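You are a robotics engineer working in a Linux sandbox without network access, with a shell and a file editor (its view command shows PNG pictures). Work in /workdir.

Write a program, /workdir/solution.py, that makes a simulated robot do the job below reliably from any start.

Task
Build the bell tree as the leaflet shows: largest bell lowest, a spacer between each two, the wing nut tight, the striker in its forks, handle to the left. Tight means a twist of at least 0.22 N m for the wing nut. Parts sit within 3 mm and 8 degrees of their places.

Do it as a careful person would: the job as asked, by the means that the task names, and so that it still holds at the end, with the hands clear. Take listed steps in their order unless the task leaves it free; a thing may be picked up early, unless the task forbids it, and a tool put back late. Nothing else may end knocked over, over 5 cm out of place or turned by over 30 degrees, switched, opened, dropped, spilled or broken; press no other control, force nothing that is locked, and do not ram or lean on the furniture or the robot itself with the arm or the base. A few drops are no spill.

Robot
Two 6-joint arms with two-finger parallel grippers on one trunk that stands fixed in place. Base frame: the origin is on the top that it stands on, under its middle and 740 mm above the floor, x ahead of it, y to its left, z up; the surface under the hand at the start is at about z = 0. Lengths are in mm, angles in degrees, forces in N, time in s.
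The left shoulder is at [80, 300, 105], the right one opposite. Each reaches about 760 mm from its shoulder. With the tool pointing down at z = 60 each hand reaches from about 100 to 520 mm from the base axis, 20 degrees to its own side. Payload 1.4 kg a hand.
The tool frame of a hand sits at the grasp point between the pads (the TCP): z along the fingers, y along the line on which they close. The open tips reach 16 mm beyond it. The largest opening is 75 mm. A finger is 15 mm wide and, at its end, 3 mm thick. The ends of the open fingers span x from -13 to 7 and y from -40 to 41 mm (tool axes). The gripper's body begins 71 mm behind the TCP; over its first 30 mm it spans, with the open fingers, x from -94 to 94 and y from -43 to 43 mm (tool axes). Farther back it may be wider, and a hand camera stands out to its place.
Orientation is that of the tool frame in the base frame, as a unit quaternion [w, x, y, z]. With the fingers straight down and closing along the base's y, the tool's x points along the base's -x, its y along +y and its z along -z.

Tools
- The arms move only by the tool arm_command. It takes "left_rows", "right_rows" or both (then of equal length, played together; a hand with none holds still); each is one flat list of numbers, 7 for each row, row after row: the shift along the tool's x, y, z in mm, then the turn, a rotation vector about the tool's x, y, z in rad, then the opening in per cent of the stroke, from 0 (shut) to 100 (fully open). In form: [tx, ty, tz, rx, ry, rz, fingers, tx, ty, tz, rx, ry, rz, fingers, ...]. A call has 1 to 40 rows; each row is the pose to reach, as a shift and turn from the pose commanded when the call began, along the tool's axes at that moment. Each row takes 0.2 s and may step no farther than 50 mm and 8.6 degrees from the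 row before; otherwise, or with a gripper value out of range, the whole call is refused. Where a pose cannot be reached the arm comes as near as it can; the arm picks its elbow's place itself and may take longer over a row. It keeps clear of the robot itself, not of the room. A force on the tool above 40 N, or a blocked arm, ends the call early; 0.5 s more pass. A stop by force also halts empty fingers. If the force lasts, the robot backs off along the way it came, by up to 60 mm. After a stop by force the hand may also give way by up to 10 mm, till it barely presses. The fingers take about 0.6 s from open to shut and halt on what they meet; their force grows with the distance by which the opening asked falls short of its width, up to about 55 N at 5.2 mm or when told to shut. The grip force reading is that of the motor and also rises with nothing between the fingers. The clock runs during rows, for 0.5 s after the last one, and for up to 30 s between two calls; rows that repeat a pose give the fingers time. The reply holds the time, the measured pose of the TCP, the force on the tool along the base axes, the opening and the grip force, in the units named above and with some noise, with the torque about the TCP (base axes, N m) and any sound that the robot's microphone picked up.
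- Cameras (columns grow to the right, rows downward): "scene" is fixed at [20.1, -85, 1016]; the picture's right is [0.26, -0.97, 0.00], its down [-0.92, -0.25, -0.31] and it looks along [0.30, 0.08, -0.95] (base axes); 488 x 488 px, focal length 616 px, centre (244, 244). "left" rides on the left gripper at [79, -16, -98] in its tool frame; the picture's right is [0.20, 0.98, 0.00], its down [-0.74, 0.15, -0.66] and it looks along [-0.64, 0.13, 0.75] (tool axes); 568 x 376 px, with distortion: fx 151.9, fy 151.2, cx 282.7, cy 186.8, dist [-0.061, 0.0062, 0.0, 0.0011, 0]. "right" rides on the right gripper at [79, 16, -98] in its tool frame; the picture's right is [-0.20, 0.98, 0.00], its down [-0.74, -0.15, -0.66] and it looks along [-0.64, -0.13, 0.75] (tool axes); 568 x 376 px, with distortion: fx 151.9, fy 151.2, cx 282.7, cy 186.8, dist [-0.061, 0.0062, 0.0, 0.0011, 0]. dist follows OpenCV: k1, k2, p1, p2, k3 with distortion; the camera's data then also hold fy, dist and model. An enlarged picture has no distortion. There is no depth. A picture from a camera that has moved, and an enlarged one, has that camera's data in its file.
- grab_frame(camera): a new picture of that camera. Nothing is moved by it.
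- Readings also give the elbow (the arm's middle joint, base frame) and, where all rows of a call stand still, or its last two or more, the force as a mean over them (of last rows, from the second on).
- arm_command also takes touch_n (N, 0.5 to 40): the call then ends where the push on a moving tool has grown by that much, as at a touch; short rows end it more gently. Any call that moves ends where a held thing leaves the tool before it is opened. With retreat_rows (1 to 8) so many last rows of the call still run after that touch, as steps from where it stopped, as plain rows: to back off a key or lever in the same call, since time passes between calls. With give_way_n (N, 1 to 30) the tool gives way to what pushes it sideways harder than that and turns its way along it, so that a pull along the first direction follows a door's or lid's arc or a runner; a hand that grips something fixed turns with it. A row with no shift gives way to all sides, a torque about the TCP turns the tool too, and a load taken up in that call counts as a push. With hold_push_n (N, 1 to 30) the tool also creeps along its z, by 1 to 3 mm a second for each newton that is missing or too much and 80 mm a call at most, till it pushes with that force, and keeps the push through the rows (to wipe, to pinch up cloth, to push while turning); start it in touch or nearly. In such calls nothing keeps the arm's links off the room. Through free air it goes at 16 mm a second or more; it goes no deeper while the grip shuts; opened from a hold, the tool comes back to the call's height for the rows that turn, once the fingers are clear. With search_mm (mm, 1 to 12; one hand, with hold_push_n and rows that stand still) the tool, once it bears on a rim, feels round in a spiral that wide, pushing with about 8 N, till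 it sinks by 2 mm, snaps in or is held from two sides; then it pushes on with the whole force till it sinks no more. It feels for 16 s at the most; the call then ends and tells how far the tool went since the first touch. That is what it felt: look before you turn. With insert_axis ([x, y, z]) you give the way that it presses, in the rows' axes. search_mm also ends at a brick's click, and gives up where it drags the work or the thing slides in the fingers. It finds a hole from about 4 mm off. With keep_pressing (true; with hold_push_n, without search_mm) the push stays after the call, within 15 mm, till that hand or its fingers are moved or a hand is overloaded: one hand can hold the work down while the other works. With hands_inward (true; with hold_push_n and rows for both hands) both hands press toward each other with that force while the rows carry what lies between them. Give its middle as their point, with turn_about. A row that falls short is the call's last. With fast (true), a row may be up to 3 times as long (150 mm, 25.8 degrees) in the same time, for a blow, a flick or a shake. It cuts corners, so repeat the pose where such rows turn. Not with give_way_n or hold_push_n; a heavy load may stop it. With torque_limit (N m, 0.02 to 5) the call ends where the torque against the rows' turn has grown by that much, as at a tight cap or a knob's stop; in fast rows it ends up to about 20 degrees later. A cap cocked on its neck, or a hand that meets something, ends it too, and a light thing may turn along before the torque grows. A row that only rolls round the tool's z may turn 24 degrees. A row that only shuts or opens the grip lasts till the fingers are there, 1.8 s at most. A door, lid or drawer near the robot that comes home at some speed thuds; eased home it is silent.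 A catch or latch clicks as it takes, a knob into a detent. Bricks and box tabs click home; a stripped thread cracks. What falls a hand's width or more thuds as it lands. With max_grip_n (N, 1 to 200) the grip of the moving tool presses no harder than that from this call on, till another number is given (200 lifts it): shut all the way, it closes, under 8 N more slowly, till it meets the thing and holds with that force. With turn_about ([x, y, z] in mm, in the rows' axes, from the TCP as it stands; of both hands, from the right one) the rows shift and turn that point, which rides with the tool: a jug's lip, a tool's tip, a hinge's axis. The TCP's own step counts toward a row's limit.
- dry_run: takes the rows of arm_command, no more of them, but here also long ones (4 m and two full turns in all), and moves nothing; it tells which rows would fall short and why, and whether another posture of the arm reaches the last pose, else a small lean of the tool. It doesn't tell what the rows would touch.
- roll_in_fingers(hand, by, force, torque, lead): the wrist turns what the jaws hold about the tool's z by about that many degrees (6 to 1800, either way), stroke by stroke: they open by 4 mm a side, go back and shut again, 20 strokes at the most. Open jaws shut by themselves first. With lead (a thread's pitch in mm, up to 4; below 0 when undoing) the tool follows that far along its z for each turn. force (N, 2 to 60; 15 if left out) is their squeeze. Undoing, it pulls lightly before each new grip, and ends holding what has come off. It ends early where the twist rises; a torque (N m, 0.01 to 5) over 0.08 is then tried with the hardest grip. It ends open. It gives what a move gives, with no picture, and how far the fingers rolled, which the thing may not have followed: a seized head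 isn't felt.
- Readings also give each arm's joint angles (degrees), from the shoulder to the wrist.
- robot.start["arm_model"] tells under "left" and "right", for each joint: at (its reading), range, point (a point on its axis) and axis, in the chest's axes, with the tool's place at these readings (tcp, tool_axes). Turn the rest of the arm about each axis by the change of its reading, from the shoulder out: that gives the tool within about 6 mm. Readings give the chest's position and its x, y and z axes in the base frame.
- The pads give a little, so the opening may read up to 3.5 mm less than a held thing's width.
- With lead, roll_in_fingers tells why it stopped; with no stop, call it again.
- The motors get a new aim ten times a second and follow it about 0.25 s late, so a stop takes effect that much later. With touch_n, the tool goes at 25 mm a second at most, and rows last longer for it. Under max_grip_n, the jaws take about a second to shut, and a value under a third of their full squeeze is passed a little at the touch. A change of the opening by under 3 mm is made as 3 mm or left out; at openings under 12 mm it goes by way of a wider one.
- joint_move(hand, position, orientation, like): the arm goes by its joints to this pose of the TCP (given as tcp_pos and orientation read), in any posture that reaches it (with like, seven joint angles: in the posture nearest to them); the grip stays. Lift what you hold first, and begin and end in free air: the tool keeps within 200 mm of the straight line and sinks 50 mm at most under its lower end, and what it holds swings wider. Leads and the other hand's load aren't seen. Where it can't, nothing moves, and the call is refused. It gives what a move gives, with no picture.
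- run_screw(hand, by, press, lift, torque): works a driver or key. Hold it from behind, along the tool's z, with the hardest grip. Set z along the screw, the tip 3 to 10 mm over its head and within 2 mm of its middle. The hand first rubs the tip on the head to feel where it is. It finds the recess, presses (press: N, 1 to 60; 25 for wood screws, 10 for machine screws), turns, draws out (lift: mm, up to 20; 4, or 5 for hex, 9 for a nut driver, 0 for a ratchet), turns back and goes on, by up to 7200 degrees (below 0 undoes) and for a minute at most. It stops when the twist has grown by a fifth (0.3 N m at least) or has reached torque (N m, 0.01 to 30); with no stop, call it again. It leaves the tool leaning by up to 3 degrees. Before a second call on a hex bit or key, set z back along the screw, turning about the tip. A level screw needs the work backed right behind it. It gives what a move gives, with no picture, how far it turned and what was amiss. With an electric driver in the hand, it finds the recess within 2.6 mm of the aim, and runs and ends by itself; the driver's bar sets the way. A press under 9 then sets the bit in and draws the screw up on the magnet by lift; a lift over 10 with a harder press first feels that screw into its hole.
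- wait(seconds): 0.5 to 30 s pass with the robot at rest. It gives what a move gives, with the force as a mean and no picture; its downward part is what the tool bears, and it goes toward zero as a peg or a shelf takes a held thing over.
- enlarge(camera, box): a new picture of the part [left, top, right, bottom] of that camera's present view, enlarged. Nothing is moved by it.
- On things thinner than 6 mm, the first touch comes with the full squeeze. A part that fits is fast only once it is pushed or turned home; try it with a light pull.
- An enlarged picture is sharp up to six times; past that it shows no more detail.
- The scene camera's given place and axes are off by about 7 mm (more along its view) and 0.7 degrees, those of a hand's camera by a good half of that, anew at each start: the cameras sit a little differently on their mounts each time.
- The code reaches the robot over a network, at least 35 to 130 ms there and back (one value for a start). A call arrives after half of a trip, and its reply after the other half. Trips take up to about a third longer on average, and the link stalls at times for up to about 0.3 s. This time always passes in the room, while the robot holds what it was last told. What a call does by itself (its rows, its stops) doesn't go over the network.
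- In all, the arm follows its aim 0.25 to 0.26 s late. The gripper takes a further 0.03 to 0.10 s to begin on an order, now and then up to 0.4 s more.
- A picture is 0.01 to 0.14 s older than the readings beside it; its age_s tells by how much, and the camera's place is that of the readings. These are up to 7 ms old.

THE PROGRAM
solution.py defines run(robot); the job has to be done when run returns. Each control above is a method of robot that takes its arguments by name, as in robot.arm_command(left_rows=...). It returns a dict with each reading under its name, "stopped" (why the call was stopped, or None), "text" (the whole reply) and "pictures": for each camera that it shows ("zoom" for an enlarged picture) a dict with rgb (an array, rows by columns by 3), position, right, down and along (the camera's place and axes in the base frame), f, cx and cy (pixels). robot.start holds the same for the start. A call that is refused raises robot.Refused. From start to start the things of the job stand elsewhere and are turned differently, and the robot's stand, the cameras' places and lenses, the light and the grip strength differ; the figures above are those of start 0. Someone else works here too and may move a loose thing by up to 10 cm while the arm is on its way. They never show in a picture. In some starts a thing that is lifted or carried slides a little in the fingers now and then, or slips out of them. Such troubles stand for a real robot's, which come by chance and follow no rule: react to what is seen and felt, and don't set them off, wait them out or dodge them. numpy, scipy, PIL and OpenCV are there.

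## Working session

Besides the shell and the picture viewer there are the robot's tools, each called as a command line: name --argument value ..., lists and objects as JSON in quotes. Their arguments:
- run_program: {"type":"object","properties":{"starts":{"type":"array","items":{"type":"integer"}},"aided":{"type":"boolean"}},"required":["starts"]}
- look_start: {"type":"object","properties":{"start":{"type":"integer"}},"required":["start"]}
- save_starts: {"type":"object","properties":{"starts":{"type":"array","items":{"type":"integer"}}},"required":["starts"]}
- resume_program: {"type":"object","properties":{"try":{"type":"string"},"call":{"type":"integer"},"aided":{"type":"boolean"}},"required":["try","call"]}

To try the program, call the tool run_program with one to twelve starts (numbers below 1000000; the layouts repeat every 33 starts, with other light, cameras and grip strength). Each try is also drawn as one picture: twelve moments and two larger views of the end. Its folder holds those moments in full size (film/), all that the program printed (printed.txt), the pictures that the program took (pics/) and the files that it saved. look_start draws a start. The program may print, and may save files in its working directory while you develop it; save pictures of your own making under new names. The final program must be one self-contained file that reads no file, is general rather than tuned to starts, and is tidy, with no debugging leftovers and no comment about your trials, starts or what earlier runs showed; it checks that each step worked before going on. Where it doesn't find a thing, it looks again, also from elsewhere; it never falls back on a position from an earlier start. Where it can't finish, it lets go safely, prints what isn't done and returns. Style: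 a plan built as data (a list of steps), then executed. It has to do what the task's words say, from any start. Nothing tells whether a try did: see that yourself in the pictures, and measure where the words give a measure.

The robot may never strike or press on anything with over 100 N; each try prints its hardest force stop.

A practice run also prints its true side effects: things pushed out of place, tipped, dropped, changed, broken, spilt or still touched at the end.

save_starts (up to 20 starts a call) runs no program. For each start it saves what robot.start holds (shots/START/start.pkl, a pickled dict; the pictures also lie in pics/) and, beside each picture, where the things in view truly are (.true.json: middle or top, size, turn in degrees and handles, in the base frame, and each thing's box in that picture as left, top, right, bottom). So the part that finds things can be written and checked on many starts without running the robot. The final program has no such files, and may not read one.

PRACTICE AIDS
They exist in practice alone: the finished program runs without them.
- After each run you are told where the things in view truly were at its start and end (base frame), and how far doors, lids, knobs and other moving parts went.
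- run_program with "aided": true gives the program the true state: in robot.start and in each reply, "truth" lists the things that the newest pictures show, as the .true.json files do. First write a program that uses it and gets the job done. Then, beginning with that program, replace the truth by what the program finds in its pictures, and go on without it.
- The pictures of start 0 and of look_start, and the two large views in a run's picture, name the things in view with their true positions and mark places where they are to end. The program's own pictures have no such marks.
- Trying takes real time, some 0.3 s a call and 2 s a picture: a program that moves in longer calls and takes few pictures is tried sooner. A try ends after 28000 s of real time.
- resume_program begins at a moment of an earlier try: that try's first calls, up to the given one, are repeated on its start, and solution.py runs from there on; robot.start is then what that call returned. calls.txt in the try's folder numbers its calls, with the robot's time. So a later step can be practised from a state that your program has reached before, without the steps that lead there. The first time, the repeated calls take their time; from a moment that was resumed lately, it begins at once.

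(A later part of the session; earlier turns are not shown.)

```bash
cd /workdir && cat src/i_bench.py
```

```text
# ---------------------------------------------------------------- the bench: what is where, and the way there

KIT = [('bell', width) for width in BELL_WIDTHS] + [('spacer', 0)] * 5 + [('nut', 0), ('striker', 0)]
ROD_TIP = ROD + Z * ROD_TOP
STAND_MARKS = np.vstack([block((-85, 85), (-68, 68), [7]), block([0], [ROD[1]], (60, 120, ROD_TOP))])


def level(pose):
    return Pose([*pose.p[:2], 0], rot_z(pose.yaw))


def adjust(sightings):
    """Fit the arms' errors to their sightings (arm, readings, pose from the tool) of the stand.

    Gives the errors by arm, the stand's pose and the worst misfit.
    """
    arms, mark = list(dict.fromkeys(arm for arm, _, _ in sightings)), ROD + Z * 120
    homes = {arm: Pose([380, 290 * SIDE[arm.hand], 80], DOWN) for arm in arms}

    def unpack(x):
        return dict(zip(arms, np.split(x[3:], len(arms)))), Pose([*x[:2], 0], rot_z(x[2]))

    def misses(x):
        (errors, stand), out = unpack(x), []
        for arm, q, seen in sightings:
            found = true_pose(arm.hand, q, errors[arm]) @ seen
            out += [(found(mark) - stand(mark)) / 1.2, turn_of(found.R @ stand.R.T) / 0.3]
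        for arm, home in homes.items():
            at_home = true_pose(arm.hand, joints_for(arm.hand, home), errors[arm])
            out += [errors[arm] / ERROR_SIZES, (at_home.p - home.p) / 4]
        return np.concatenate(out)

    arm, q, seen = sightings[-1]
    last = arm.place(q) @ seen
    result = least_squares(misses, np.concatenate([last.p[:2], [last.yaw], *(arm.errors for arm in arms)]))
    return *unpack(result.x), np.abs(result.fun[:6 * len(sightings)]).max()


class Bench:
    def __init__(self, robot):
        self.robot = robot
        self.arms = [Arm(robot, hand) for hand in SIDE]
        self.posts = [p for arm in self.arms for p in (arm.pose.p, arm_base(arm.hand))]
        self.leaflet, self.stand, self.parts, self.fitted = None, None, [], []
        self.random = np.random.RandomState(0)

    def other(self, arm):
        return next(other for other in self.arms if other is not arm)

    def solids(self, but=None, rod=True):
        solids = self.stand.solids(rod) if self.stand else [solid(Pose(), (400, 0), (900, 900), (0, ROD_TOP))]
        solids += leaflet_solids(self.leaflet) if self.leaflet else []
        return solids + [body for part in self.parts + self.fitted
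                         if part is not but and part not in self.stand.stack for body in part.solids()]

    def fence(self):
        return cv2.convexHull(np.float32(self.posts)[:, :2].copy())[:, 0]

    def space(self, arm, opening=None, but=None, load=(), other=None, rod=True):
        opening = max(arm.opening, arm.asked_opening) if opening is None else opening
        return Space(arm, other or self.other(arm), self.solids(but, rod), self.fence(), opening, load)

    @contextlib.contextmanager
    def supposing(self, part, pose):
        before, part.pose = part.pose, pose
        yield
        part.pose = before

    def travel(self, arm, pose, within=None):
        goal = arm.solve(pose)
        load = carried(arm.held, arm.part.balls()) if arm.part else ()
        route = self.space(arm, load=load).route(goal) if joint_room(goal) > 0 else None
        if route is None:
            raise Trouble(f'the {arm.hand} arm finds no clear way')
        if not arm.follow([q for q in route[:-1] for _ in range(2)] + route[-1:], hold=2):
            raise Trouble(f'the {arm.hand} arm was stopped on its way')
        if within:
            arm.settle(pose, within)

    def park(self, arm):
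        if pose_gap(arm.pose, parking(arm)) > 40:
            self.travel(arm, parking(arm))

    def look(self, arm, points, margin=1.15):
        return hide_robot(arm.look(points, margin), self.arms)

    def overview(self, arm):
        return hide_robot(arm.picture(), self.arms)

    def clarity(self, arm, sees, pose, points):
        """How well the camera would show some points from a pose of the hand, from 0 to 1."""
        eye = pose(arm.mount.p)
        distance = np.linalg.norm(points - eye, axis=1)
        clear = sees(pose.inverse()(points)) & (eye[2] - points[:, 2] > 0.45 * distance * (points[:, 2] < 40))
        if self.leaflet:
            line = points[:, None] + (eye - points[:, None]) * np.array([0.1, 0.25, 0.45, 0.7])[:, None]
            clear &= gaps_to(np.array(leaflet_solids(self.leaflet)), line).min((1, 2)) > 0
        return clear * np.clip(1.6 - distance / 400, 0, 1)

    def vantage(self, arm, points, weights=None, used=()):
        """A pose from which the camera shows the points well and that is unlike those used, and its merit."""
        weights = np.ones(len(points)) if weights is None else weights
        weights = weights / weights.sum()
        space, sees, best = self.space(arm, other=parked(self.other(arm))), arm.sight(arm.opening), (None, 0.0)
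        for target in points[self.random.choice(len(points), 400, p=weights)]:
            heading = bearing(target - arm_base(arm.hand)) + self.random.normal(0, 45)
            back, aside, height, lean = self.random.uniform([-40, -60, 110, 0], [260, 60, 300, 45])
            pose = Pose([*target[:2], height] - rot_z(heading) @ [back, aside, 0], aim(heading, lean))
            q = arm.solve(pose)
            if joint_room(q) > 4 and space.room(q) > (25 if arm.calibrated else 50):
                novelty = min([size(q - before) for before in used] + [45]) / 45
                merit = self.clarity(arm, sees, pose, points) @ weights * (0.5 + 0.5 * novelty)
                best = max(best, (pose, merit), key=lambda choice: choice[1])
        return best

    def view_from(self, arm, points, used):
        pose, merit = self.vantage(arm, points, used=used)
        if merit < 0.15:
            raise Trouble(f'the {arm.hand} camera gets no view of the stand')
        self.park(self.other(arm))
        self.travel(arm, pose)
        used.append(arm.q)

    def raise_hands(self):
        for arm in self.arms:
            if arm.pose.p[2] < 220:
                path = arm.line(arm.pose, arm.pose.shifted(30 * Z)) or [arm.q]
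                arm.follow(path + [path[-1] - [0, 28, 0, 0, 0, 0]])
            if not arm.follow([arm.solve(parking(arm))], hold=2):
                raise Trouble(f'the {arm.hand} arm does not come up')
            arm.grip(STROKE)

    def find_leaflet(self, views):
        """Set the leaflet's pose from pictures of the hands and a new one of the scene."""
        shape = self.robot.start['pictures']['scene']['rgb'].shape
        scene = self.robot.enlarge(camera='scene', box=[0, 0, *shape[1::-1]])['pictures']['zoom']
        self.leaflet = guess_leaflet([hide_robot(View(scene), self.arms), *views]) or self.leaflet
        self.posts += list(self.leaflet(block((-210, 210), [-20], [0]))) if self.leaflet else []

    def fit_stand(self, arm, guesses, doubt):
        """The stand as an arm's camera shows it near one of some poses, or None."""
        view = self.look(arm, np.vstack([pose(STAND_MARKS) for pose in guesses]), 1.1 + doubt / 100)
        if arm.part:
            hide_part(view, arm.load(), 4)
        best = fit_far(view, self.stand or Stand(Pose()), guesses, doubt)
        return best if best.support > 0.66 and best.count > 60 and best.pose.tilt < 12 else None

    def sight_stand(self, arm):
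        """The stand's pose as an arm sees it, where it was or anywhere in view; None if it is not seen."""
        fit = None
        for doubt in (10, 30) if arm.calibrated else (20, 60):
            fit = fit or self.stand and self.fit_stand(arm, [self.stand.pose], doubt)
        guess = None if fit else guess_stand(self.overview(arm))
        if guess:
            fit = self.fit_stand(arm, [guess @ Pose(R=rot_z(yaw)) for yaw in (-4, 4, 176, 184)], 20)
        if not fit:
            return None
        self.stand = self.stand or Stand(Pose())
        self.stand.pose = level(fit.pose)
        self.posts += list(self.stand.pose(STAND_MARKS[:4]))
        return fit.pose

    def find_stand(self):
        self.find_leaflet([self.overview(arm) for arm in self.arms])
        for inward, arm in itertools.product((30, 0, 55, -12), self.arms):
            pose = parking(arm).turned(rot_z(-inward * SIDE[arm.hand]), arm_base(arm.hand))
            if self.space(arm).room_at(pose) > 30:
                self.travel(arm, pose)
                if self.leaflet is None:
                    self.find_leaflet([self.overview(arm)])
                found = self.sight_stand(arm)
                if found:
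                    return
                self.park(arm)
        raise Trouble('the stand is not found')

    def learn(self, sightings):
        """Take on the arms' errors and the stand's pose from some sightings, if these agree."""
        errors, pose, misfit = adjust(sightings)
        if misfit < 5:
            self.stand.pose = pose
            for arm in errors:
                arm.errors = errors[arm]
        return misfit < 5

    def calibrate(self, arm):
        """Learn where an arm's camera and fingers truly are, from its fingertips and five views of the stand."""
        sightings, used, tips = [], [], False
        while len(sightings) < 5 and len(used) < 11:
            self.view_from(arm, self.stand.pose(STAND_MARKS), used)
            tips = tips or arm.find_fingertips()
            seen = tips and self.sight_stand(arm)
            if seen:
                sightings.append((arm, arm.q, arm.pose.inverse() @ seen))
                sightings = sightings if self.learn(sightings) else sightings[-1:]
        arm.calibrated = len(sightings) >= 4
        return sightings * arm.calibrated

    def calibrate_arms(self):
        sightings, places = [], []
        for arm in sorted(self.arms, key=lambda arm: -size(arm_base(arm.hand) - self.stand.pose.p)):
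            with contextlib.suppress(Trouble):
                sightings += self.calibrate(arm)
                places += [self.stand.pose] * arm.calibrated
        if not places:
            raise Trouble('neither camera shows the stand well enough')
        if len(places) == 2 and pose_gap(*places) < 22:
            self.learn(sightings)

    def workers(self):
        return [arm for arm in self.arms if arm.calibrated]

    def inspect(self, arm, guesses, doubt):
        """Which of some guessed parts an arm's camera shows, up to doubt mm from its place, or None."""
        first = guesses[0]
        around = block(*[(-doubt, doubt)] * 2, [0])
        view = self.look(arm, (np.vstack([part.pose(part.points[::9]) for part in guesses])[:, None] + around).reshape(-1, 3))
        distance = size(first.pose(first.middle) - view.pose.p)
        for part in self.parts + self.fitted:
            if size(part.pose.p - first.pose.p) > 25 and size(part.pose(part.middle) - view.pose.p) < distance:
                view.hide(part.pose(part.points))
        return recognise(view, guesses, doubt)

    def sight_held(self, arm):
        """Set a held part's pose in the hand by a picture; tells whether the picture shows it."""
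        view = self.look(arm, arm.load().world(), 1.3)
        view.pose = arm.mount
        fit = refit(view, arm.part.at(arm.held), (2.5, 0.5, 2.5, 1.5, 5, 1.5), arm.grasp.point)
        if fit.support > 0.6:
            arm.held = fit.pose
        return fit.support > 0.6

    def sight_near(self, arm, points):
        """The stand's pose as an arm sees it from near by, with a close look at some points of it; or None."""
        pose = self.stand.pose
        views = [self.look(arm, pose(STAND_MARKS), 1.2), self.look(arm, pose(points), 1.4)]
        for view in views if arm.part else []:
            hide_part(view, arm.load(), 3)
        fit = fit_near(views, self.stand)
        if fit.support < 0.62 or fit.count < 50:
            return None
        self.stand.pose = level(fit.pose)
        return fit.pose

    def sight_fitted(self, arm, part, places, slack, support=0.55):
        """The pose at which an arm sees a part that should be near one of some places in the stand's frame; or None."""
        points = np.vstack([place(part.points) for place in places])
        stand = self.sight_near(arm, points) or self.sight_stand(arm)
        if stand is None:
            return None
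        view = self.look(arm, stand(points), 1.3)
        view.pose = stand.inverse() @ view.pose
        plain = copy.copy(part)
        plain.shape = [Piece(piece.points, 'any' if part.kind == 'bell' else piece.edge) for piece in part.shape if piece.layer == 0]
        fit, place = max(((refit(view, plain.at(place), slack, part.middle), place) for place in places),
                         key=lambda pair: pair[0].support)
        near = size(fit.pose(part.middle) - place(part.middle)) < 1.5 * max(slack[:3]) + 0.5
        return stand @ fit.pose if fit.support > support and fit.count > 20 and near else None

    def missing(self):
        kit = list(KIT)
        for part in self.parts + self.fitted:
            if (part.kind, part.width) in kit:
                kit.remove((part.kind, part.width))
        return kit

    def scan(self, arm):
        """Add to the known parts the missing ones that an arm's camera shows."""
        view = self.overview(arm)
        for piece in self.stand.shape():
            view.hide(self.stand.pose(piece.points), 3)
        if self.leaflet:
            view.hide(self.leaflet(LEAFLET_CORNERS), 1)
        for kind in ('bell', 'striker', 'spacer', 'nut'):
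            for part in self.parts + self.fitted:
                view.hide(part.pose(part.points), 3)
            for guesses in guess_parts(view, kind)[:8 if kind != 'nut' else 4] if kind in dict(self.missing()) else []:
                part = self.inspect(arm, guesses, 12) if kind in dict(self.missing()) else None
                if part and all(size(part.pose(part.middle) - known.pose(known.middle)) > 17 for known in self.parts):
                    self.parts = [known for known in self.parts if kind == 'spacer' or str(known) != str(part)] + [part]
                    self.posts += [part.pose(end) for end in (part.points.min(0), part.points.max(0))]
        return view

    def survey(self, near=None, enough=None):
        """Look about from one place after another till no part is missing, beginning near a point."""
        enough = enough or (lambda: not self.missing())
        cells = block(np.arange(80, 800, 40), np.arange(-620, 540, 40), [0])
        cells = cells[np.min([np.linalg.norm(cells - arm_base(hand), axis=1) for hand in SIDE], 0) < 760]
        if self.leaflet:
            local = self.leaflet.inverse()(cells)
            cells = cells[local[:, 1] < np.where(np.abs(local[:, 0]) < 220, 0, 130)]
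        distance = np.linalg.norm(cells - (self.stand.pose.p if near is None else near), axis=1)
        weights = np.exp(-(distance / (380 if near is None else 120)) ** 2) + 0.01
        views, used = [], {arm: [] for arm in self.arms}
        while not enough() and len(views) < 14:
            arm, (pose, merit) = max(((arm, self.vantage(arm, cells, weights, used[arm])) for arm in self.workers()),
                                     key=lambda choice: choice[1][1])
            if pose is None:
                break
            self.park(self.other(arm))
            self.travel(arm, pose)
            used[arm].append(arm.q)
            views.append(self.scan(arm))
            weights = weights * (1 - 0.92 * self.clarity(arm, arm.sight(arm.opening), arm.pose, cells))
        return views

    def find_parts(self):
        self.find_leaflet(self.survey())


def parking(arm):
    return Pose(arm_base(arm.hand) + [210, 0, 165], aim(0, 30))


def parked(arm):
    """The arm as it will stand when it is out of the way."""
    ghost = copy.copy(arm)
    ghost.q = arm.solve(parking(arm))
    return ghost


def fit_far(view, stand, guesses, doubt):
    shape, fits, slack = stand.shape(), [], [doubt] * 3 + [min(doubt / 6, 5)] * 3
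    for guess in guesses:
        pose = slide_outline(view, shape[:1], guess, doubt * view.f / max(view.depth(guess.p), 100))
        pose = fit_outline([view], [piece for piece in shape if piece.layer < 3], pose, slack, anchor=(0, 0, 20),
                           reaches=(12, 8, 6, 4, 3)).pose
        fits.append(fit_outline([view], shape, pose, slack, anchor=(0, 0, 20), reaches=(6, 4, 3, 2, 2)))
    return max(fits, key=lambda fit: fit.count)


def fit_near(views, stand):
    pose, shape = stand.pose, stand.shape()
    slack, anchor = (6, 6, 6, 0.7, 0.7, 2), ROD + 90 * Z
    start = slide_outline(views[0], shape, pose, 12 * views[0].f / size(pose(anchor) - views[0].pose.p))
    rough = fit_outline(views[:1], shape, Pose(start(anchor) - pose.R @ anchor, pose.R), slack, pose, anchor, (9, 6, 4, 3))
    return fit_outline(views, shape, rough.pose, slack, pose, anchor, (8, 5, 3, 2, 2))


def hide_part(view, part, margin=2):
    for piece in part.shape:
        view.hide(part.pose(piece.points), margin)


def coarse_copy(view, part):
    span = size(np.ptp(view.project(part.world()), axis=0))
    return view.shrunk(max(span / (110 if part.kind in ('nut', 'spacer') else 250), 1))


def refit(view, part, slack, anchor):
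    """Fit a part that is known to be near its pose."""
    rough = fit_outline([coarse_copy(view, part)], part.shape, part.pose, slack, anchor=anchor, reaches=(12, 8, 5, 3, 2.5))
    return fit_outline([view], part.shape, rough.pose, slack, part.pose, anchor, reaches=(5, 3, 2, 2))


def fit_resting(view, coarse, part, doubt):
    """Fit a part that rests on the table up to doubt mm from its place, first in a coarser copy of the view."""
    middle, eye = part.pose(part.middle), view.pose.p
    outer = [piece for piece in part.shape if piece.layer == 0]
    start, reaches = part.pose, (4, 3, 2)
    if doubt:
        slid = slide_outline(coarse, outer, part.pose, doubt * coarse.f / view.depth(middle))(part.middle)
        start = part.pose.shifted(eye + (slid - eye) * (middle - eye)[2] / min((slid - eye)[2], -1.0) - middle)
        reaches = (14, 9, 6, 4, 2.5)
    rough = fit_outline([coarse], part.shape, start, resting_slack(part), anchor=part.middle, reaches=reaches)
    return fit_outline([view], part.shape, rough.pose, resting_slack(part), start, part.middle, reaches=(5, 3, 2, 2))


def resting_slack(part):
    tilt = 0.7 if part.upright else 3.0
    return 8, 8, 4, tilt, tilt, 0.01 if part.upright and part.kind in ('bell', 'spacer') else 15.0


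def recognise(view, guesses, doubt):
    """The guessed part whose outline a picture shows best, at its fitted pose; None if it shows none."""
    first = guesses[0]
    coarse = coarse_copy(view, first)
    if first.kind == 'nut':
        guesses, doubt = guess_nut(view, first.pose(first.middle), doubt + 6), 0
    best, best_merit = None, 0.0
    for part in guesses:
        fit = fit_resting(view, coarse, part, doubt)
        whole = view.within(view.project(fit.pose(part.points))).mean()
        pieces = np.mean([fit.shares.get(piece, 0) for piece in part.shape if piece.layer == 0][:1 if part.kind == 'bell' else 3])
        lifted = abs(fit.pose(part.middle)[2] - part.pose(part.middle)[2])
        merit = (fit.support + pieces) / 2 * min(fit.count / 25, 1) * whole - lifted / 80
        if merit > best_merit:
            best, best_merit = part.at(fit.pose), merit
        if merit > 0.9:
            break
    if best_merit < 0.66:
        return None
    return best.at(best.pose @ Pose(R=rot_z(180))) if best.kind == 'nut' and best.pose.R[:, 0] @ first.pose.R[:, 0] < 0 else best
```

```bash
cd /workdir && cat src/j_ways.py src/z_run.py
```

```text
# ---------------------------------------------------------------- ways to take a part and to bring it somewhere

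HOVER = 45.0
NUT_START = 174.0
STRIKER_PLACE = np.array([-7.5, FORK_Y, FORK_FLOOR + 3])
PAD = np.array([(x, 0, z) for z in np.arange(-8, 16.1, 0.5) for x in np.linspace(5, -6.1 - 0.89 * (16 - z), 24)])


def pinch(point, depth, heading, lean):
    """The tool's pose with a point between the middles of the pads, and their lowest corner depth mm under it."""
    R = aim(heading, lean)
    pad = PAD @ R.T
    chord = pad[np.abs(pad[:, 2] - pad[:, 2].min() - depth) < 0.5]
    return Pose(point - (chord.min(0) + chord.max(0)) / 2, R)


def heading_of(tool):
    return bearing(tool.R[:, 1]) - 90


class Grasp:
    """A way for an arm to take a part: by a point of it where it has some width, at a turn from its own direction."""

    def __init__(self, arm, point, depth, width, turned, lean):
        self.arm, self.point, self.depth, self.width, self.turned, self.lean = arm, point, depth, width, turned, lean
        self.opening = width + 19

    def pose(self, part):
        facing = part.pose.yaw if part.upright else bearing(part.pose.R[:, 2])
        return pinch(part.pose(self.point), self.depth, facing + self.turned, self.lean)

    def held(self, part):
        return self.pose(part).inverse() @ part.pose


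def all_grasps(arm, part):
    turns, leans = (0, 180), (-30, -15, 0, 15, 25, 30, 35, 40, 45, 50, 55)
    if part.kind == 'striker':
        holds, leans = [(x * X, 5.5, 15 if x < -45 else 5) for x in (-76, -58, 0, 15, 62)], (-25, -10, 5, 20, 35)
    elif not part.upright:
        holds, leans = [(16.5 * Z, 6.5, 42) if part.kind == 'nut' else (5 * Z, 5, 19)], (-40, -32, 34, 42)
    elif part.kind == 'nut':
        holds = [(5.5 * Z, 3.5, 2 * HUB_RADIUS)]
    else:
        holds, turns = [((part.neck + 4.5) * Z, 3, 2 * SPACER_RADIUS)], range(0, 360, 15)
    return [Grasp(arm, *hold, turned, lean) for hold in holds for turned in turns for lean in leans]


def on_rod(stand, part, held, heading, height):
    """The tool's pose, at a heading, with the part that it holds round the rod and its seat at a height."""
    tool = Pose(ROD + Z * (height - part.seat)) @ held.inverse()
    return stand @ tool.turned(rot_z(heading - stand.yaw - heading_of(tool)), ROD)


def in_forks(stand, held, roll, above=0.0):
    return stand @ Pose(STRIKER_PLACE + above * Z, rot_x(roll)) @ held.inverse()


def ease(space, poses, least=5.0):
    """How well an arm can take some poses, by the room and by the joints' freedom; None where it cannot."""
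    room, spare = 14.0, 18.0
    for pose in poses:
        room = min(room, space.room_at(pose, 2.5 if space.arm.part else 5))
        if room < least:
            return None
        spare = min(spare, joint_room(space.arm.solve(pose)))
    return room + 0.5 * spare


def best_of(choices):
    """The best of some (merit, choice), leaving out those without a merit; (None, None) if none is left."""
    return max((pair for pair in choices if pair[0] is not None), key=lambda pair: pair[0], default=(None, None))


def longest_run(values, good):
    runs = [list(run) for passes, run in itertools.groupby(values, good) if passes]
    return max(runs, key=len, default=[])


class Planner:
    """Chooses grasps and places by the room that the arms have. Nothing moves here."""

    def __init__(self, bench):
        self.bench = bench
        self.failures = []

    def space(self, arm, opening, **options):
        """An arm's room. A hand that already holds a part may use up the allowance for its sitting askew."""
        space = self.bench.space(arm, opening, other=parked(self.bench.other(arm)), **options)
        space.hand[:, 3] -= 3 * bool(arm.part)
        return space

    def headings(self, arm, step):
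        outward = bearing(self.bench.stand.pose(ROD) - arm_base(arm.hand))
        return outward + step * np.arange(-(100 // step), 100 // step + 1)

    def grasps(self, part):
        """The grasps for which there is room, with their merits, the best first."""
        found, others = [], np.array(self.bench.solids(but=part))
        for arm in self.bench.workers():
            spaces = {}
            for grasp in all_grasps(arm, part):
                if grasp.opening not in spaces:
                    spaces[grasp.opening] = self.space(arm, grasp.opening, but=part)
                pose = grasp.pose(part)
                merit = ease(spaces[grasp.opening], [pose, pose.shifted(HOVER * Z), pose.shifted(HOVER / 2 * Z)])
                if merit is not None:
                    sight = np.linspace(pose(arm.mount.p) + HOVER * Z, part.pose(grasp.point), 9)
                    merit += min(gaps_to(others, sight).min(), 8)
                    merit -= max(size(pose.p - arm_base(arm.hand)) - 450, 0) / 50
                    merit -= sum(8 * np.exp(-(pose_gap(pose, failed) / 30) ** 2) for failed in self.failures)
                    found.append((merit, grasp))
        return sorted(found, key=lambda pair: -pair[0])

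    def rod_way(self, arm, part, held, opening):
        """The merit and (heading, drop) of the best way to let a held part down the rod."""
        stand = self.bench.stand
        tight, roomy = self.space(arm, opening - 19, but=part), self.space(arm, opening, but=part, rod=False)

        def poses(heading, drop):
            heights = stand.level() + drop, ROD_TOP + part.seat + 22, (stand.level() + ROD_TOP) / 2
            return [on_rod(stand.pose, part, held, heading, height) for height in heights]

        headings = self.headings(arm, 10)
        for drop in (3, 6, 10, 15, 20, 26, 32, 39, 46):
            merit, heading = best_of((ease(roomy, poses(heading, drop)), heading) for heading in headings
                                     if tight.room_at(poses(heading, drop)[0], 1) > 4.5)
            if merit is not None:
                return merit - 0.3 * drop, (heading, drop)
        return None, None

    def nut_way(self, arm, part, held, opening):
        """The merit and (first heading, last heading) of the best way to start a held nut on the thread."""
        space, stand = self.space(arm, opening, but=part, rod=False), self.bench.stand.pose
        arc = longest_run(self.headings(arm, 10), lambda heading: ease(
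            space, [on_rod(stand, part, held, heading, height) for height in (NUT_START - 8, ROD_TOP + 22)]))
        return (min(len(arc), 11) * 2.0, (arc[-1], max(arc[0], arc[-1] - 120))) if len(arc) > 5 else (None, None)

    def fork_way(self, arm, part, held, opening):
        """The merit and the roll of the best way to lay the held striker in its forks, if it can be with an edge up."""
        space, stand = self.space(arm, opening - 9, but=part), self.bench.stand.pose
        ways = [(ease(space, [in_forks(stand, held, roll, above) for above in (0, 20, HOVER)]), roll)
                for roll in range(-50, 51, 10)]
        return best_of((merit and merit - 15 * (abs(roll) != 30), roll) for merit, roll in ways)

    def way(self, arm, part, held, opening):
        return {'nut': self.nut_way, 'striker': self.fork_way}.get(part.kind, self.rod_way)(arm, part, held, opening)

    def direct(self, part, known):
        """The merit and the best grasp with which a part can go straight to its place; known keeps the ways."""
        choices = []
        for merit, grasp in self.grasps(part) if part.upright else []:
            key = grasp.arm, grasp.lean, grasp.point[0], grasp.turned * (part.kind == 'striker')
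            if key not in known:
                known[key] = self.way(grasp.arm, part, grasp.held(part), grasp.opening)[0]
            choices.append((known[key] and merit + known[key], grasp))
        return best_of(choices)

    def free_spots(self, part):
        """Free spots of the table, those first that are handy to the arm that is nearest to the stand."""
        bench = self.bench
        spots = block(np.arange(120, 620, 30), np.arange(-480, 481, 30), [10])
        room = gaps_to(np.array(bench.solids(but=part) + ROBOT_SOLIDS), spots).min(1) - max(part.width, 40) / 2
        foot = min((arm_base(arm.hand) for arm in bench.workers()), key=lambda foot: size(foot - bench.stand.pose(ROD)))
        merit = (np.minimum(room, 50) - np.abs(np.linalg.norm((spots - foot)[:, :2], axis=1) - 330) / 3
                 - np.linalg.norm(spots - part.pose.p, axis=1) / 10)
        usable = (room > 18) & (inside_by(bench.fence(), spots[:, :2]) > 15)
        return spots[usable][np.argsort(-merit[usable])]

    def table_ways(self, arm, part, held, opening):
        """The tool's poses at which a held part can be set down upright, with the part as it will then rest."""
        space = self.space(arm, opening, but=part, load=carried(held, part.balls()))
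        leans = sorted(range(-42, 56, 2), key=lambda lean: Pose(R=aim(0, lean) @ held.R).tilt)
        leans = [lean for lean in leans if Pose(R=aim(0, lean) @ held.R).tilt < (1.5 if part.upright else 17)] or leans[:1]
        for spot in self.free_spots(part)[:60:2]:
            for aside in (0, 45, -45, 90, -90):
                for lean in leans[::3]:
                    R = aim(bearing(spot - arm_base(arm.hand)) + aside, lean) @ held.R
                    tool = part.resting(spot, R).pose @ held.inverse()
                    tool = tool.shifted(max(1.5 - tool(PAD)[:, 2].min(), 0) * Z)
                    if Pose(R=R).tilt < 20 and ease(space, [tool, tool.shifted(HOVER * Z)], 8):
                        yield tool, part.resting(spot, swing(R[:, 2], Z) @ R)
                        break

    def table_way(self, arm, part, held, opening, known):
        """Where to set a held part down so that it can then go straight to its place: (tool's pose, part) or None."""
        for tool, lying in itertools.islice(self.table_ways(arm, part, held, opening), 25):
            with self.bench.supposing(part, lying.pose):
                if self.direct(part, known)[1]:
                    return tool, lying
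        return None

    def detour(self, part, known):
        """A grasp and a way to set a part down where it can be taken better; (None, None) if there is none."""
        tried = set()
        for _, grasp in self.grasps(part):
            key = grasp.arm, grasp.lean, grasp.point[0], grasp.turned * (part.kind == 'striker' or not part.upright)
            if key not in tried and len(tried) < 12:
                tried.add(key)
                way = self.table_way(grasp.arm, part, grasp.held(part), grasp.opening, known)
                if way:
                    return grasp, way
        return None, None

    def drag_way(self, bell):
        """An arm, its pose with the shut fingertips in a far bell's bore, and the shift that brings the bell nearer."""
        ways = []
        for arm in self.bench.workers():
            space = self.space(arm, 0, but=bell)
            outward = bearing(bell.pose.p - arm_base(arm.hand))
            others = np.array(self.bench.solids(but=bell))
            for lean, roll in itertools.product((45, 50, 55, 60, 65, 70), (-90, -60, -45, 45, 60, 90)):
                R = aim(outward, lean) @ rot_z(roll)
                tip = np.vstack([finger_section(0, side, 16) for side in (1, -1)]) @ R.T
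                tool = Pose(bell.pose(bell.top * Z) - tip[tip[:, 2] < tip[:, 2].min() + 1.5].mean(0), R)
                for aside, length in itertools.product((0, 25, -25, 50, -50), (80, 55)):
                    shift = rot_z(outward + aside) @ X * -length
                    path = bell.pose(10 * Z) + np.linspace(0, 1, 5)[:, None] * shift
                    if gaps_to(others, path).min() > bell.width / 2 + 4:
                        merit = ease(space, [tool, tool.shifted(25 * Z), tool.shifted(shift)])
                        ways.append((merit and merit - lean / 5 + length * cos(aside) / 10, (arm, tool, shift)))
        return best_of(ways)[1]

    def turning_way(self, part):
        """The arm, its lean and its range of headings that give the longest strokes at the nut."""
        ways, nut = [], self.bench.stand.pose(ROD + Z * (THREAD_FOOT + 8))
        for arm, lean in itertools.product(self.bench.workers(), (25, 30, 35, 40, 45, 50)):
            space = self.space(arm, 62, but=part, rod=False)
            arc = longest_run(self.headings(arm, 4), lambda heading: ease(
                space, [pinch(nut + Z * rise, 5, heading, lean) for rise in (0, 8)], 8))
            if arc:
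                ways.append((min(arc[-1] - arc[0], 116) - abs(lean - 30) / 4, (arm, lean, arc[0], arc[-1])))
        return best_of(ways)[1]
# ---------------------------------------------------------------- the plan

Step = collections.namedtuple('Step', 'words action arguments', defaults=[()])
ATTEMPTS = 6


def make_plan(job):
    bench = job.bench
    plan = [Step('raise the hands', bench.raise_hands),
            Step('find the stand', bench.find_stand),
            Step('learn where the hands truly are', bench.calibrate_arms),
            Step('find the parts', bench.find_parts)]
    for width in BELL_WIDTHS:
        plan.append(Step(f'put the {width} mm bell on the rod', job.stack, ('bell', width)))
        if width != BELL_WIDTHS[-1]:
            plan.append(Step(f'put a spacer on the {width} mm bell', job.stack, ('spacer', 0)))
    return plan + [Step('start the wing nut on the thread', job.start_nut),
                   Step('turn the wing nut tight', job.tighten_nut),
                   Step('lay the striker in its forks', job.lay_striker),
                   Step('take the hands away', job.clear_hands)]


def carry_out(job, step, troubles):
    """Try a step till it has worked; gives None, or what stood in its way the last time."""
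    for _ in range(ATTEMPTS):
        try:
            step.action(*step.arguments)
            return None
        except troubles as trouble:
            reason = str(trouble)
        with contextlib.suppress(*troubles):
            job.recover()
    return reason


def run(robot):
    job, troubles = Job(robot), (Trouble, robot.Refused)
    plan = make_plan(job)
    for number, step in enumerate(plan):
        reason = carry_out(job, step, troubles)
        if reason:
            print(f'Stopped: {reason}. Not done: ' + '; '.join(left.words for left in plan[number:]) + '.')
            return
    print('The bell tree is built.')
```

```bash
cd /workdir && cat src/k_job.py
```

```text
# ---------------------------------------------------------------- handling the parts

FEELS = [(0, 0), (-1.2, 0), (1.5, 0), (-0.5, 1.6), (-0.5, -1.6), (-3, 0), (3, 0)]
ROD_END = block((-15, 15), (-15, 15), (-45, 25)) + ROD_TIP
FORKS = block((-95, 80), (FORK_Y - 12, FORK_Y + 12), (PLATE[2], FORK_TOP))
TIGHT = 0.3  # N m beyond the twist of the running nut
NUT_HOLDS = {22.5: 15.0, 90.0: 41.0, 157.5: 15.0}  # the widths across flats of the hub and across the wings
WIDE = 62.0
NUT_SLACK = (0.5, 0.5, 3, 2, 2, 15)


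def nut_places(height):
    return [Pose(ROD + Z * height, rot_z(yaw)) for yaw in range(0, 180, 20)]


def seat_at(stand, arm):
    """Where the seat of the part that an arm holds is, in the stand's axes from the foot of the rod."""
    return stand.inverse()(arm.load().pose(arm.part.seat * Z)) - ROD


def next_hold(yaw, high):
    """The highest heading at which the hand can take the nut, and its turn from the wings' direction."""
    return max((high + 4 - (high + 4 - yaw - turned) % 180, turned) for turned in NUT_HOLDS)


class Job:
    def __init__(self, robot):
        self.bench = Bench(robot)
        self.planner = Planner(self.bench)
        self.last_seen = None
        self.unchecked = None
        self.nut = None
        self.running_twists = [0.1]

    def holder(self):
        return next((arm for arm in self.bench.arms if arm.part), None)

    def loose(self, kind, width):
        return [part for part in self.bench.parts if (part.kind, part.width) == (kind, width)]

    def move(self, arm, goal, **options):
        if not arm.go(goal, **options):
            raise Trouble(f'the {arm.hand} hand was stopped')
        if arm.part and not arm.holds():
            raise Trouble(f'the {arm.part} slipped')

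    def release(self, arm, opening):
        part = arm.load()
        arm.part = None
        arm.grip(opening)
        arm.friction.doubt(0.5)
        return part

    def fetch(self, kind, width):
        """Get a part into a hand so that it can go to its place; gives the arm and the way."""
        for _ in range(12):
            arm = self.holder()
            if arm is None:
                self.pick(kind, width)
                continue
            way = self.planner.way(arm, arm.part, arm.held, arm.grasp.opening)[1]
            if way is not None:
                return arm, way
            self.put_down(arm)
        raise Trouble(f'no hand gets a good hold of the {kind}')

    def pick(self, kind, width):
        """Take a part of some kind, or do what has to be done before that."""
        if not self.loose(kind, width):
            self.bench.survey(self.last_seen, lambda: self.loose(kind, width))
        parts, known = self.loose(kind, width), {}
        if not parts:
            raise Trouble(f'the {kind} is not found')
        ways = [(part, *self.planner.direct(part, known)) for part in parts]
        choice = best_of((merit, (part, grasp)) for part, merit, grasp in ways)[1]
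        detours = ((part, self.planner.detour(part, known)[0]) for part in parts)
        choice = choice or next((pair for pair in detours if pair[1]), None)
        if choice:
            self.take(*choice)
        else:
            self.drag(parts[0])

    def confirm(self, arm, part):
        """Look at a loose part from near by; tells whether it is about where it was thought to be."""
        seen = self.bench.inspect(arm, [part], 16)
        if seen is None:
            self.bench.parts.remove(part)
            self.last_seen = part.pose.p
            return False
        before, part.pose = part.pose, seen.pose
        return size(seen.pose(part.middle) - before(part.middle)) < 14 and size(turn_of(seen.pose.R @ before.R.T)) < 12

    def take(self, part, grasp):
        bench, arm = self.bench, grasp.arm
        bench.park(bench.other(arm))
        arm.asked_opening = grasp.opening
        bench.travel(arm, grasp.pose(part).shifted(HOVER * Z), within=3)
        if not self.confirm(arm, part):
            return
        self.planner.failures.append(grasp.pose(part))
        for height in (HOVER / 2, 6):
            self.move(arm, grasp.pose(part).shifted(height * Z), within=2.5)
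            fit = refit(bench.look(arm, part.world(), 1.4), part, resting_slack(part), grasp.point)
            if fit.support < 0.5:
                raise Trouble(f'the {part} is no longer where it was')
            part.pose = fit.pose
        self.move(arm, grasp.pose(part), within=1.0, free=False)
        arm.grasp, before = grasp, arm.pose
        arm.grip(0)
        if not arm.holds():
            raise Trouble(f'the fingers missed the {part}')
        held = before.inverse() @ part.pose
        arm.part, arm.held = part, held.shifted(-held(grasp.point)[1] * Y)
        bench.parts.remove(part)
        arm.friction.doubt(0.5)
        self.move(arm, arm.pose.shifted(HOVER * Z))
        bench.sight_held(arm)
        self.planner.failures.pop()

    def bear_down(self, arm, pose):
        """Lower the hand to a pose, and a little below, till it bears on something."""
        for depth in (6, 12, 18, 24):
            self.move(arm, pose.shifted(-depth * Z), pace=8, free=False)
            if arm.pose(TIP)[2] - pose(TIP)[2] + depth > 4:
                break

    def put_down(self, arm):
        bench, part = self.bench, arm.part
        way = self.planner.table_way(arm, part, arm.held, arm.grasp.opening, {})
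        way = way or next(self.planner.table_ways(arm, part, arm.held, arm.grasp.opening), None)
        if way is None:
            raise Trouble(f'there is no place to set the {part} down')
        tool, lying = way
        bench.travel(arm, tool.shifted(HOVER * Z))
        self.move(arm, tool.shifted(12 * Z), within=2)
        self.bear_down(arm, tool)
        arm.relax()
        part = self.release(arm, arm.grasp.opening)
        part.pose = part.resting(part.pose(part.middle), lying.pose.R).pose
        bench.parts.append(part)
        self.move(arm, tool.shifted(HOVER * Z))
        self.confirm(arm, part)

    def drag(self, part):
        """Draw a part that no hand can take to a better place, with the shut fingertips in its bore."""
        bench, way = self.bench, self.planner.drag_way(part)
        if way is None:
            raise Trouble(f'no hand can get at the {part}')
        (arm, tool, shift), before = way, part.pose.p
        bench.park(bench.other(arm))
        arm.grip(0)
        bench.travel(arm, tool.shifted(25 * Z), within=3)
        if self.confirm(arm, part):
            tool = tool.shifted(part.pose.p - before)
            self.move(arm, tool.shifted(4 * Z), within=1.0)
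            self.bear_down(arm, tool.shifted(-3 * Z))
            start = arm.pose
            self.move(arm, start.shifted(shift - 6 * Z), pace=6, free=False)
            part.pose = part.pose.shifted((arm.pose(TIP) - start(TIP)) * [1, 1, 0])
            self.move(arm, arm.pose.shifted(30 * Z))
            self.confirm(arm, part)

    def find_again(self, arm):
        """Look for the stand from farther off."""
        used = []
        for _ in range(4):
            self.bench.view_from(arm, self.bench.stand.pose(STAND_MARKS), used)
            if self.bench.sight_stand(arm):
                return
        raise Trouble('the stand is not found')

    def approach(self, arm, hover, points):
        """Bring the hand to a pose that depends on the stand's, and give the stand's pose as seen from there."""
        bench = self.bench
        bench.park(bench.other(arm))
        bench.travel(arm, hover(bench.stand.pose), within=3)
        if arm.part:
            bench.sight_held(arm)
        seen = bench.sight_near(arm, points)
        if seen is None:
            self.find_again(arm)
            raise Trouble('the stand was not where it had been')
        return seen

    def feel_tip(self, arm, stand, heading, aside):
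        """Line the held part up by sight with a point beside the rod's axis, and press it lightly down.

        Gives the stand's pose as last seen, and the height that the part has come to.
        """
        aside = rot_z(heading) @ [*aside, 0]
        for _ in range(4):
            self.move(arm, on_rod(stand.shifted(aside), arm.part, arm.held, heading, ROD_TOP + 4), within=0.8)
            stand = self.bench.sight_near(arm, ROD_END) or stand
            if size(seat_at(stand.shifted(aside), arm)[:2]) < 0.9 + size(aside) / 4:
                break
        self.move(arm, on_rod(stand.shifted(aside), arm.part, arm.held, heading, ROD_TOP - 10), pace=4, free=False)
        return stand, seat_at(stand, arm)[2]

    def enter(self, arm, heading):
        """Set the held part on the rod's tip; gives the stand's pose as seen from there."""
        part, sunk = arm.part, ROD_TOP - 5.5
        stand = self.approach(arm, lambda stand: on_rod(stand, part, arm.held, heading, ROD_TOP + part.seat + 22), ROD_END)
        if part.kind == 'nut':
            stand, tip = self.feel_tip(arm, stand, heading, (0, 5))
            sunk = tip - 2.2
        for aside in FEELS:
            stand, height = self.feel_tip(arm, stand, heading, aside)
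            if height < sunk:
                return stand
        raise Trouble(f'the {part} does not go on the rod')

    def wobble(self, arm, stand, heading):
        """Rock the held part once round the rod under a light push, so that an edge that has caught comes free."""
        height, forward = seat_at(stand, arm)[2] - 6, rot_z(heading) @ X
        centred, poses = on_rod(stand, arm.part, arm.held, heading, height), []
        for angle in range(0, 400, 30):
            out = 3 * rot_z(heading + angle) @ X
            poses.append(centred.turned(turn(np.cross(Z, out + forward)), stand(ROD + Z * height)).shifted(out - forward))
        arm.follow([q for q in map(arm.solve, poses) if joint_room(q) > 0], free=False)

    def lead_down(self, arm, stand, heading, end):
        """Lead the held part down the rod by stretches, to a height."""
        catches = 0
        while catches < 4:
            height = max(seat_at(stand, arm)[2] - 24, end)
            self.move(arm, on_rod(stand, arm.part, arm.held, heading, height), pace=12, free=False)
            if seat_at(stand, arm)[2] > height + 7:
                catches += 1
                self.wobble(arm, stand, heading)
            elif height == end:
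                return
        if seat_at(stand, arm)[2] > min(end + 20, THREAD_FOOT - 6):
            raise Trouble(f'the {arm.part} sticks on the rod')
        arm.relax()

    def back_off(self, arm):
        self.move(arm, arm.pose @ Pose(-HOVER * Z))

    def stack(self, kind, width):
        stand = self.bench.stand
        if self.unchecked is None:
            arm, (heading, drop) = self.fetch(kind, width)
            self.lead_down(arm, self.enter(arm, heading), heading, stand.level() + drop)
            self.unchecked = arm, self.release(arm, arm.grasp.opening - 3)
            self.back_off(arm)
        part = self.check(lambda part: [stand.place_for(part)], (0.5, 0.5, 2, 1, 1, 0.01))
        stand.stack.append(part)

    def check(self, places, slack):
        """Make sure that the part that was last let go at the stand is at one of some places in the stand's frame."""
        bench, (arm, part), used = self.bench, self.unchecked, []
        for attempt in range(3):
            if attempt:
                bench.view_from(arm, bench.stand.pose(places(part)[0](part.points[::7])), used)
            pose = bench.sight_fitted(arm, part, places(part), slack)
            if pose:
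                part.pose, self.unchecked = pose, None
                bench.fitted.append(part)
                return part
        self.unchecked, self.last_seen = None, bench.stand.pose.p
        raise Trouble(f'the {part} is not in its place')

    def start_nut(self):
        if self.unchecked is None:
            arm, (first, last) = self.fetch('nut', 0)
            stand = self.enter(arm, first)
            poses = [on_rod(stand, arm.part, arm.held, heading, NUT_START - 4) for heading in np.arange(first, last - 1, -5)]
            arm.follow([arm.solve(pose) for pose in poses], free=False)
            arm.relax()
            self.unchecked = arm, self.release(arm, WIDE)
            self.back_off(arm)
        self.nut = self.check(lambda nut: nut_places(NUT_START), NUT_SLACK)

    def swing(self, arm, centre, lean, end, step, **options):
        """Turn the hand about the rod till it has some heading."""
        start = end + wrap(heading_of(arm.pose) - end)
        headings = np.linspace(start, end, int(abs(end - start) // step) + 2)[1:]
        path = [arm.solve(pinch(centre, 5, heading, lean)) for heading in headings]
        if min(map(joint_room, path)) < 0:
            raise Trouble('the hand cannot turn that far')
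        return arm.follow(path, **options)

    def follow_nut(self, arm, trust=0):
        """Set the nut's pose right by a look. The turn that it should have is kept if the look is within trust of it."""
        bench, nut = self.bench, self.nut
        expected = bench.stand.pose.inverse() @ nut.pose
        near = [Pose(ROD + Z * expected.p[2], rot_z(expected.yaw + turned)) for turned in (0, 10, -10)]
        for places in (near, nut_places(expected.p[2]), nut_places(NUT_START) + nut_places(THREAD_FOOT + 1)):
            pose = bench.sight_fitted(arm, nut, places, NUT_SLACK, 0.6)
            if pose:
                yaw = nut.pose.yaw if abs(wrap(pose.yaw - nut.pose.yaw, 180)) < trust else pose.yaw
                nut.pose = Pose(pose.p, rot_z(yaw))
                return
        raise Trouble('the nut is not seen on the rod')

    def tighten_nut(self):
        bench, nut, way = self.bench, self.nut, self.planner.turning_way(self.nut)
        if way is None:
            raise Trouble('no hand has room to turn the nut')
        arm, lean, low, high = way
        arm.asked_opening, seated = WIDE, False
        self.approach(arm, lambda stand: pinch(stand(ROD_TIP), 5, high - 10, lean) @ Pose(-HOVER * Z), ROD_END)
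        self.follow_nut(arm)
        self.move(arm, pinch(nut.pose(8 * Z), 5, high - 10, lean))
        for stroke in range(60):
            self.swing(arm, nut.pose(8 * Z), lean, next_hold(nut.pose.yaw, high)[0], 7)
            self.follow_nut(arm, 18 * bool(stroke))
            (start, turned), centre = next_hold(nut.pose.yaw, high), nut.pose(8 * Z)
            self.swing(arm, centre, lean, start, 7)
            arm.settle(pinch(centre, 5, start, lean), 1.8, 2)
            if abs(arm.grip(0) - NUT_HOLDS[turned]) > 2.5:
                raise Trouble('the fingers missed the nut')
            step = 3 if nut.pose.p[2] > THREAD_FOOT + 1.5 else 2
            seated = seated or not self.swing(arm, centre, lean, low, step, free=False, torque_limit=0.2)
            self.running_twists += [] if seated else [arm.twist()]
            tight = seated and self.pull_tight(arm, centre, lean, low) and abs(arm.opening - NUT_HOLDS[turned]) < 2.5
            heading = heading_of(arm.pose)
            nut.pose = Pose(nut.pose.p + Z * PITCH * wrap(heading - start) / 360, rot_z(heading - turned))
            arm.relax()
            arm.grip(WIDE)
            if tight:
                self.back_off(arm)
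                return
        raise Trouble('the nut does not come tight')

    def pull_tight(self, arm, centre, lean, low):
        """Turn on by small steps, down to some heading at most; tells whether the twist has come."""
        twists = [0.0]
        for heading in np.arange(low + wrap(heading_of(arm.pose) - low) - 3, low - 2, -3):
            arm.follow([arm.solve(pinch(centre, 5, heading, lean))], hold=2, free=False)
            twists.append(arm.twist() - np.median(self.running_twists))
            if min(twists[-2:]) > TIGHT - 0.04 and twists[-1] > TIGHT or twists[-1] > 1.5 * TIGHT:
                return True
        return False

    def lay_striker(self):
        bench = self.bench
        if self.unchecked is None:
            arm, roll = self.fetch('striker', 0)
            stand = self.approach(arm, lambda stand: in_forks(stand, arm.held, roll, HOVER), FORKS)
            self.move(arm, in_forks(stand, arm.held, roll, 16), within=1.5)
            bench.sight_held(arm)
            stand = bench.sight_near(arm, FORKS) or stand
            self.move(arm, in_forks(stand, arm.held, roll, 1.0), within=1.0, free=False)
            self.unchecked = arm, self.release(arm, arm.grasp.opening - 9)
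            self.move(arm, arm.pose.shifted(HOVER * Z))
        striker = self.check(lambda part: [Pose(STRIKER_PLACE + dx * X) for dx in (0, 8, -8)], (5, 1, 0.7, 15, 0.5, 1))
        if abs(bench.stand.pose.inverse()(striker.pose.p)[0] - STRIKER_PLACE[0]) > 2.0:
            bench.fitted.remove(striker)
            bench.parts.append(striker)
            raise Trouble('the striker lies too far to one side')

    def clear_hands(self):
        for arm in self.bench.arms:
            self.bench.park(arm)

    def recover(self):
        """After a step has failed: note a lost part, and lead the hands into the clear."""
        for arm in self.bench.arms:
            arm.rest()
            if self.bench.stand is None:
                continue
            at_rod = size((arm.pose(TIP) - self.bench.stand.pose(ROD))[:2]) < 30
            if arm.part and not arm.holds():
                part = self.release(arm, arm.grasp.opening)
                self.last_seen = part.pose.p * [1, 1, 0]
                self.unchecked = (arm, part) if size((part.pose.p - self.bench.stand.pose.p)[:2]) < 90 else None
            if arm.part:
                rise = (ROD_TOP + 22 if at_rod else HOVER) - arm.load().world()[:, 2].min()
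                arm.go(arm.pose.shifted(max(rise, 0) * Z), pace=15, free=False)
                continue
            arm.grip(max(arm.asked_opening, min(arm.opening + 15, STROKE)))
            if at_rod and arm.pose.p[2] < ROD_TOP + 45:
                arm.go(arm.pose @ Pose(-HOVER * Z))
            elif arm.pose.p[2] < 60:
                arm.go(arm.pose.shifted(HOVER * Z))
```

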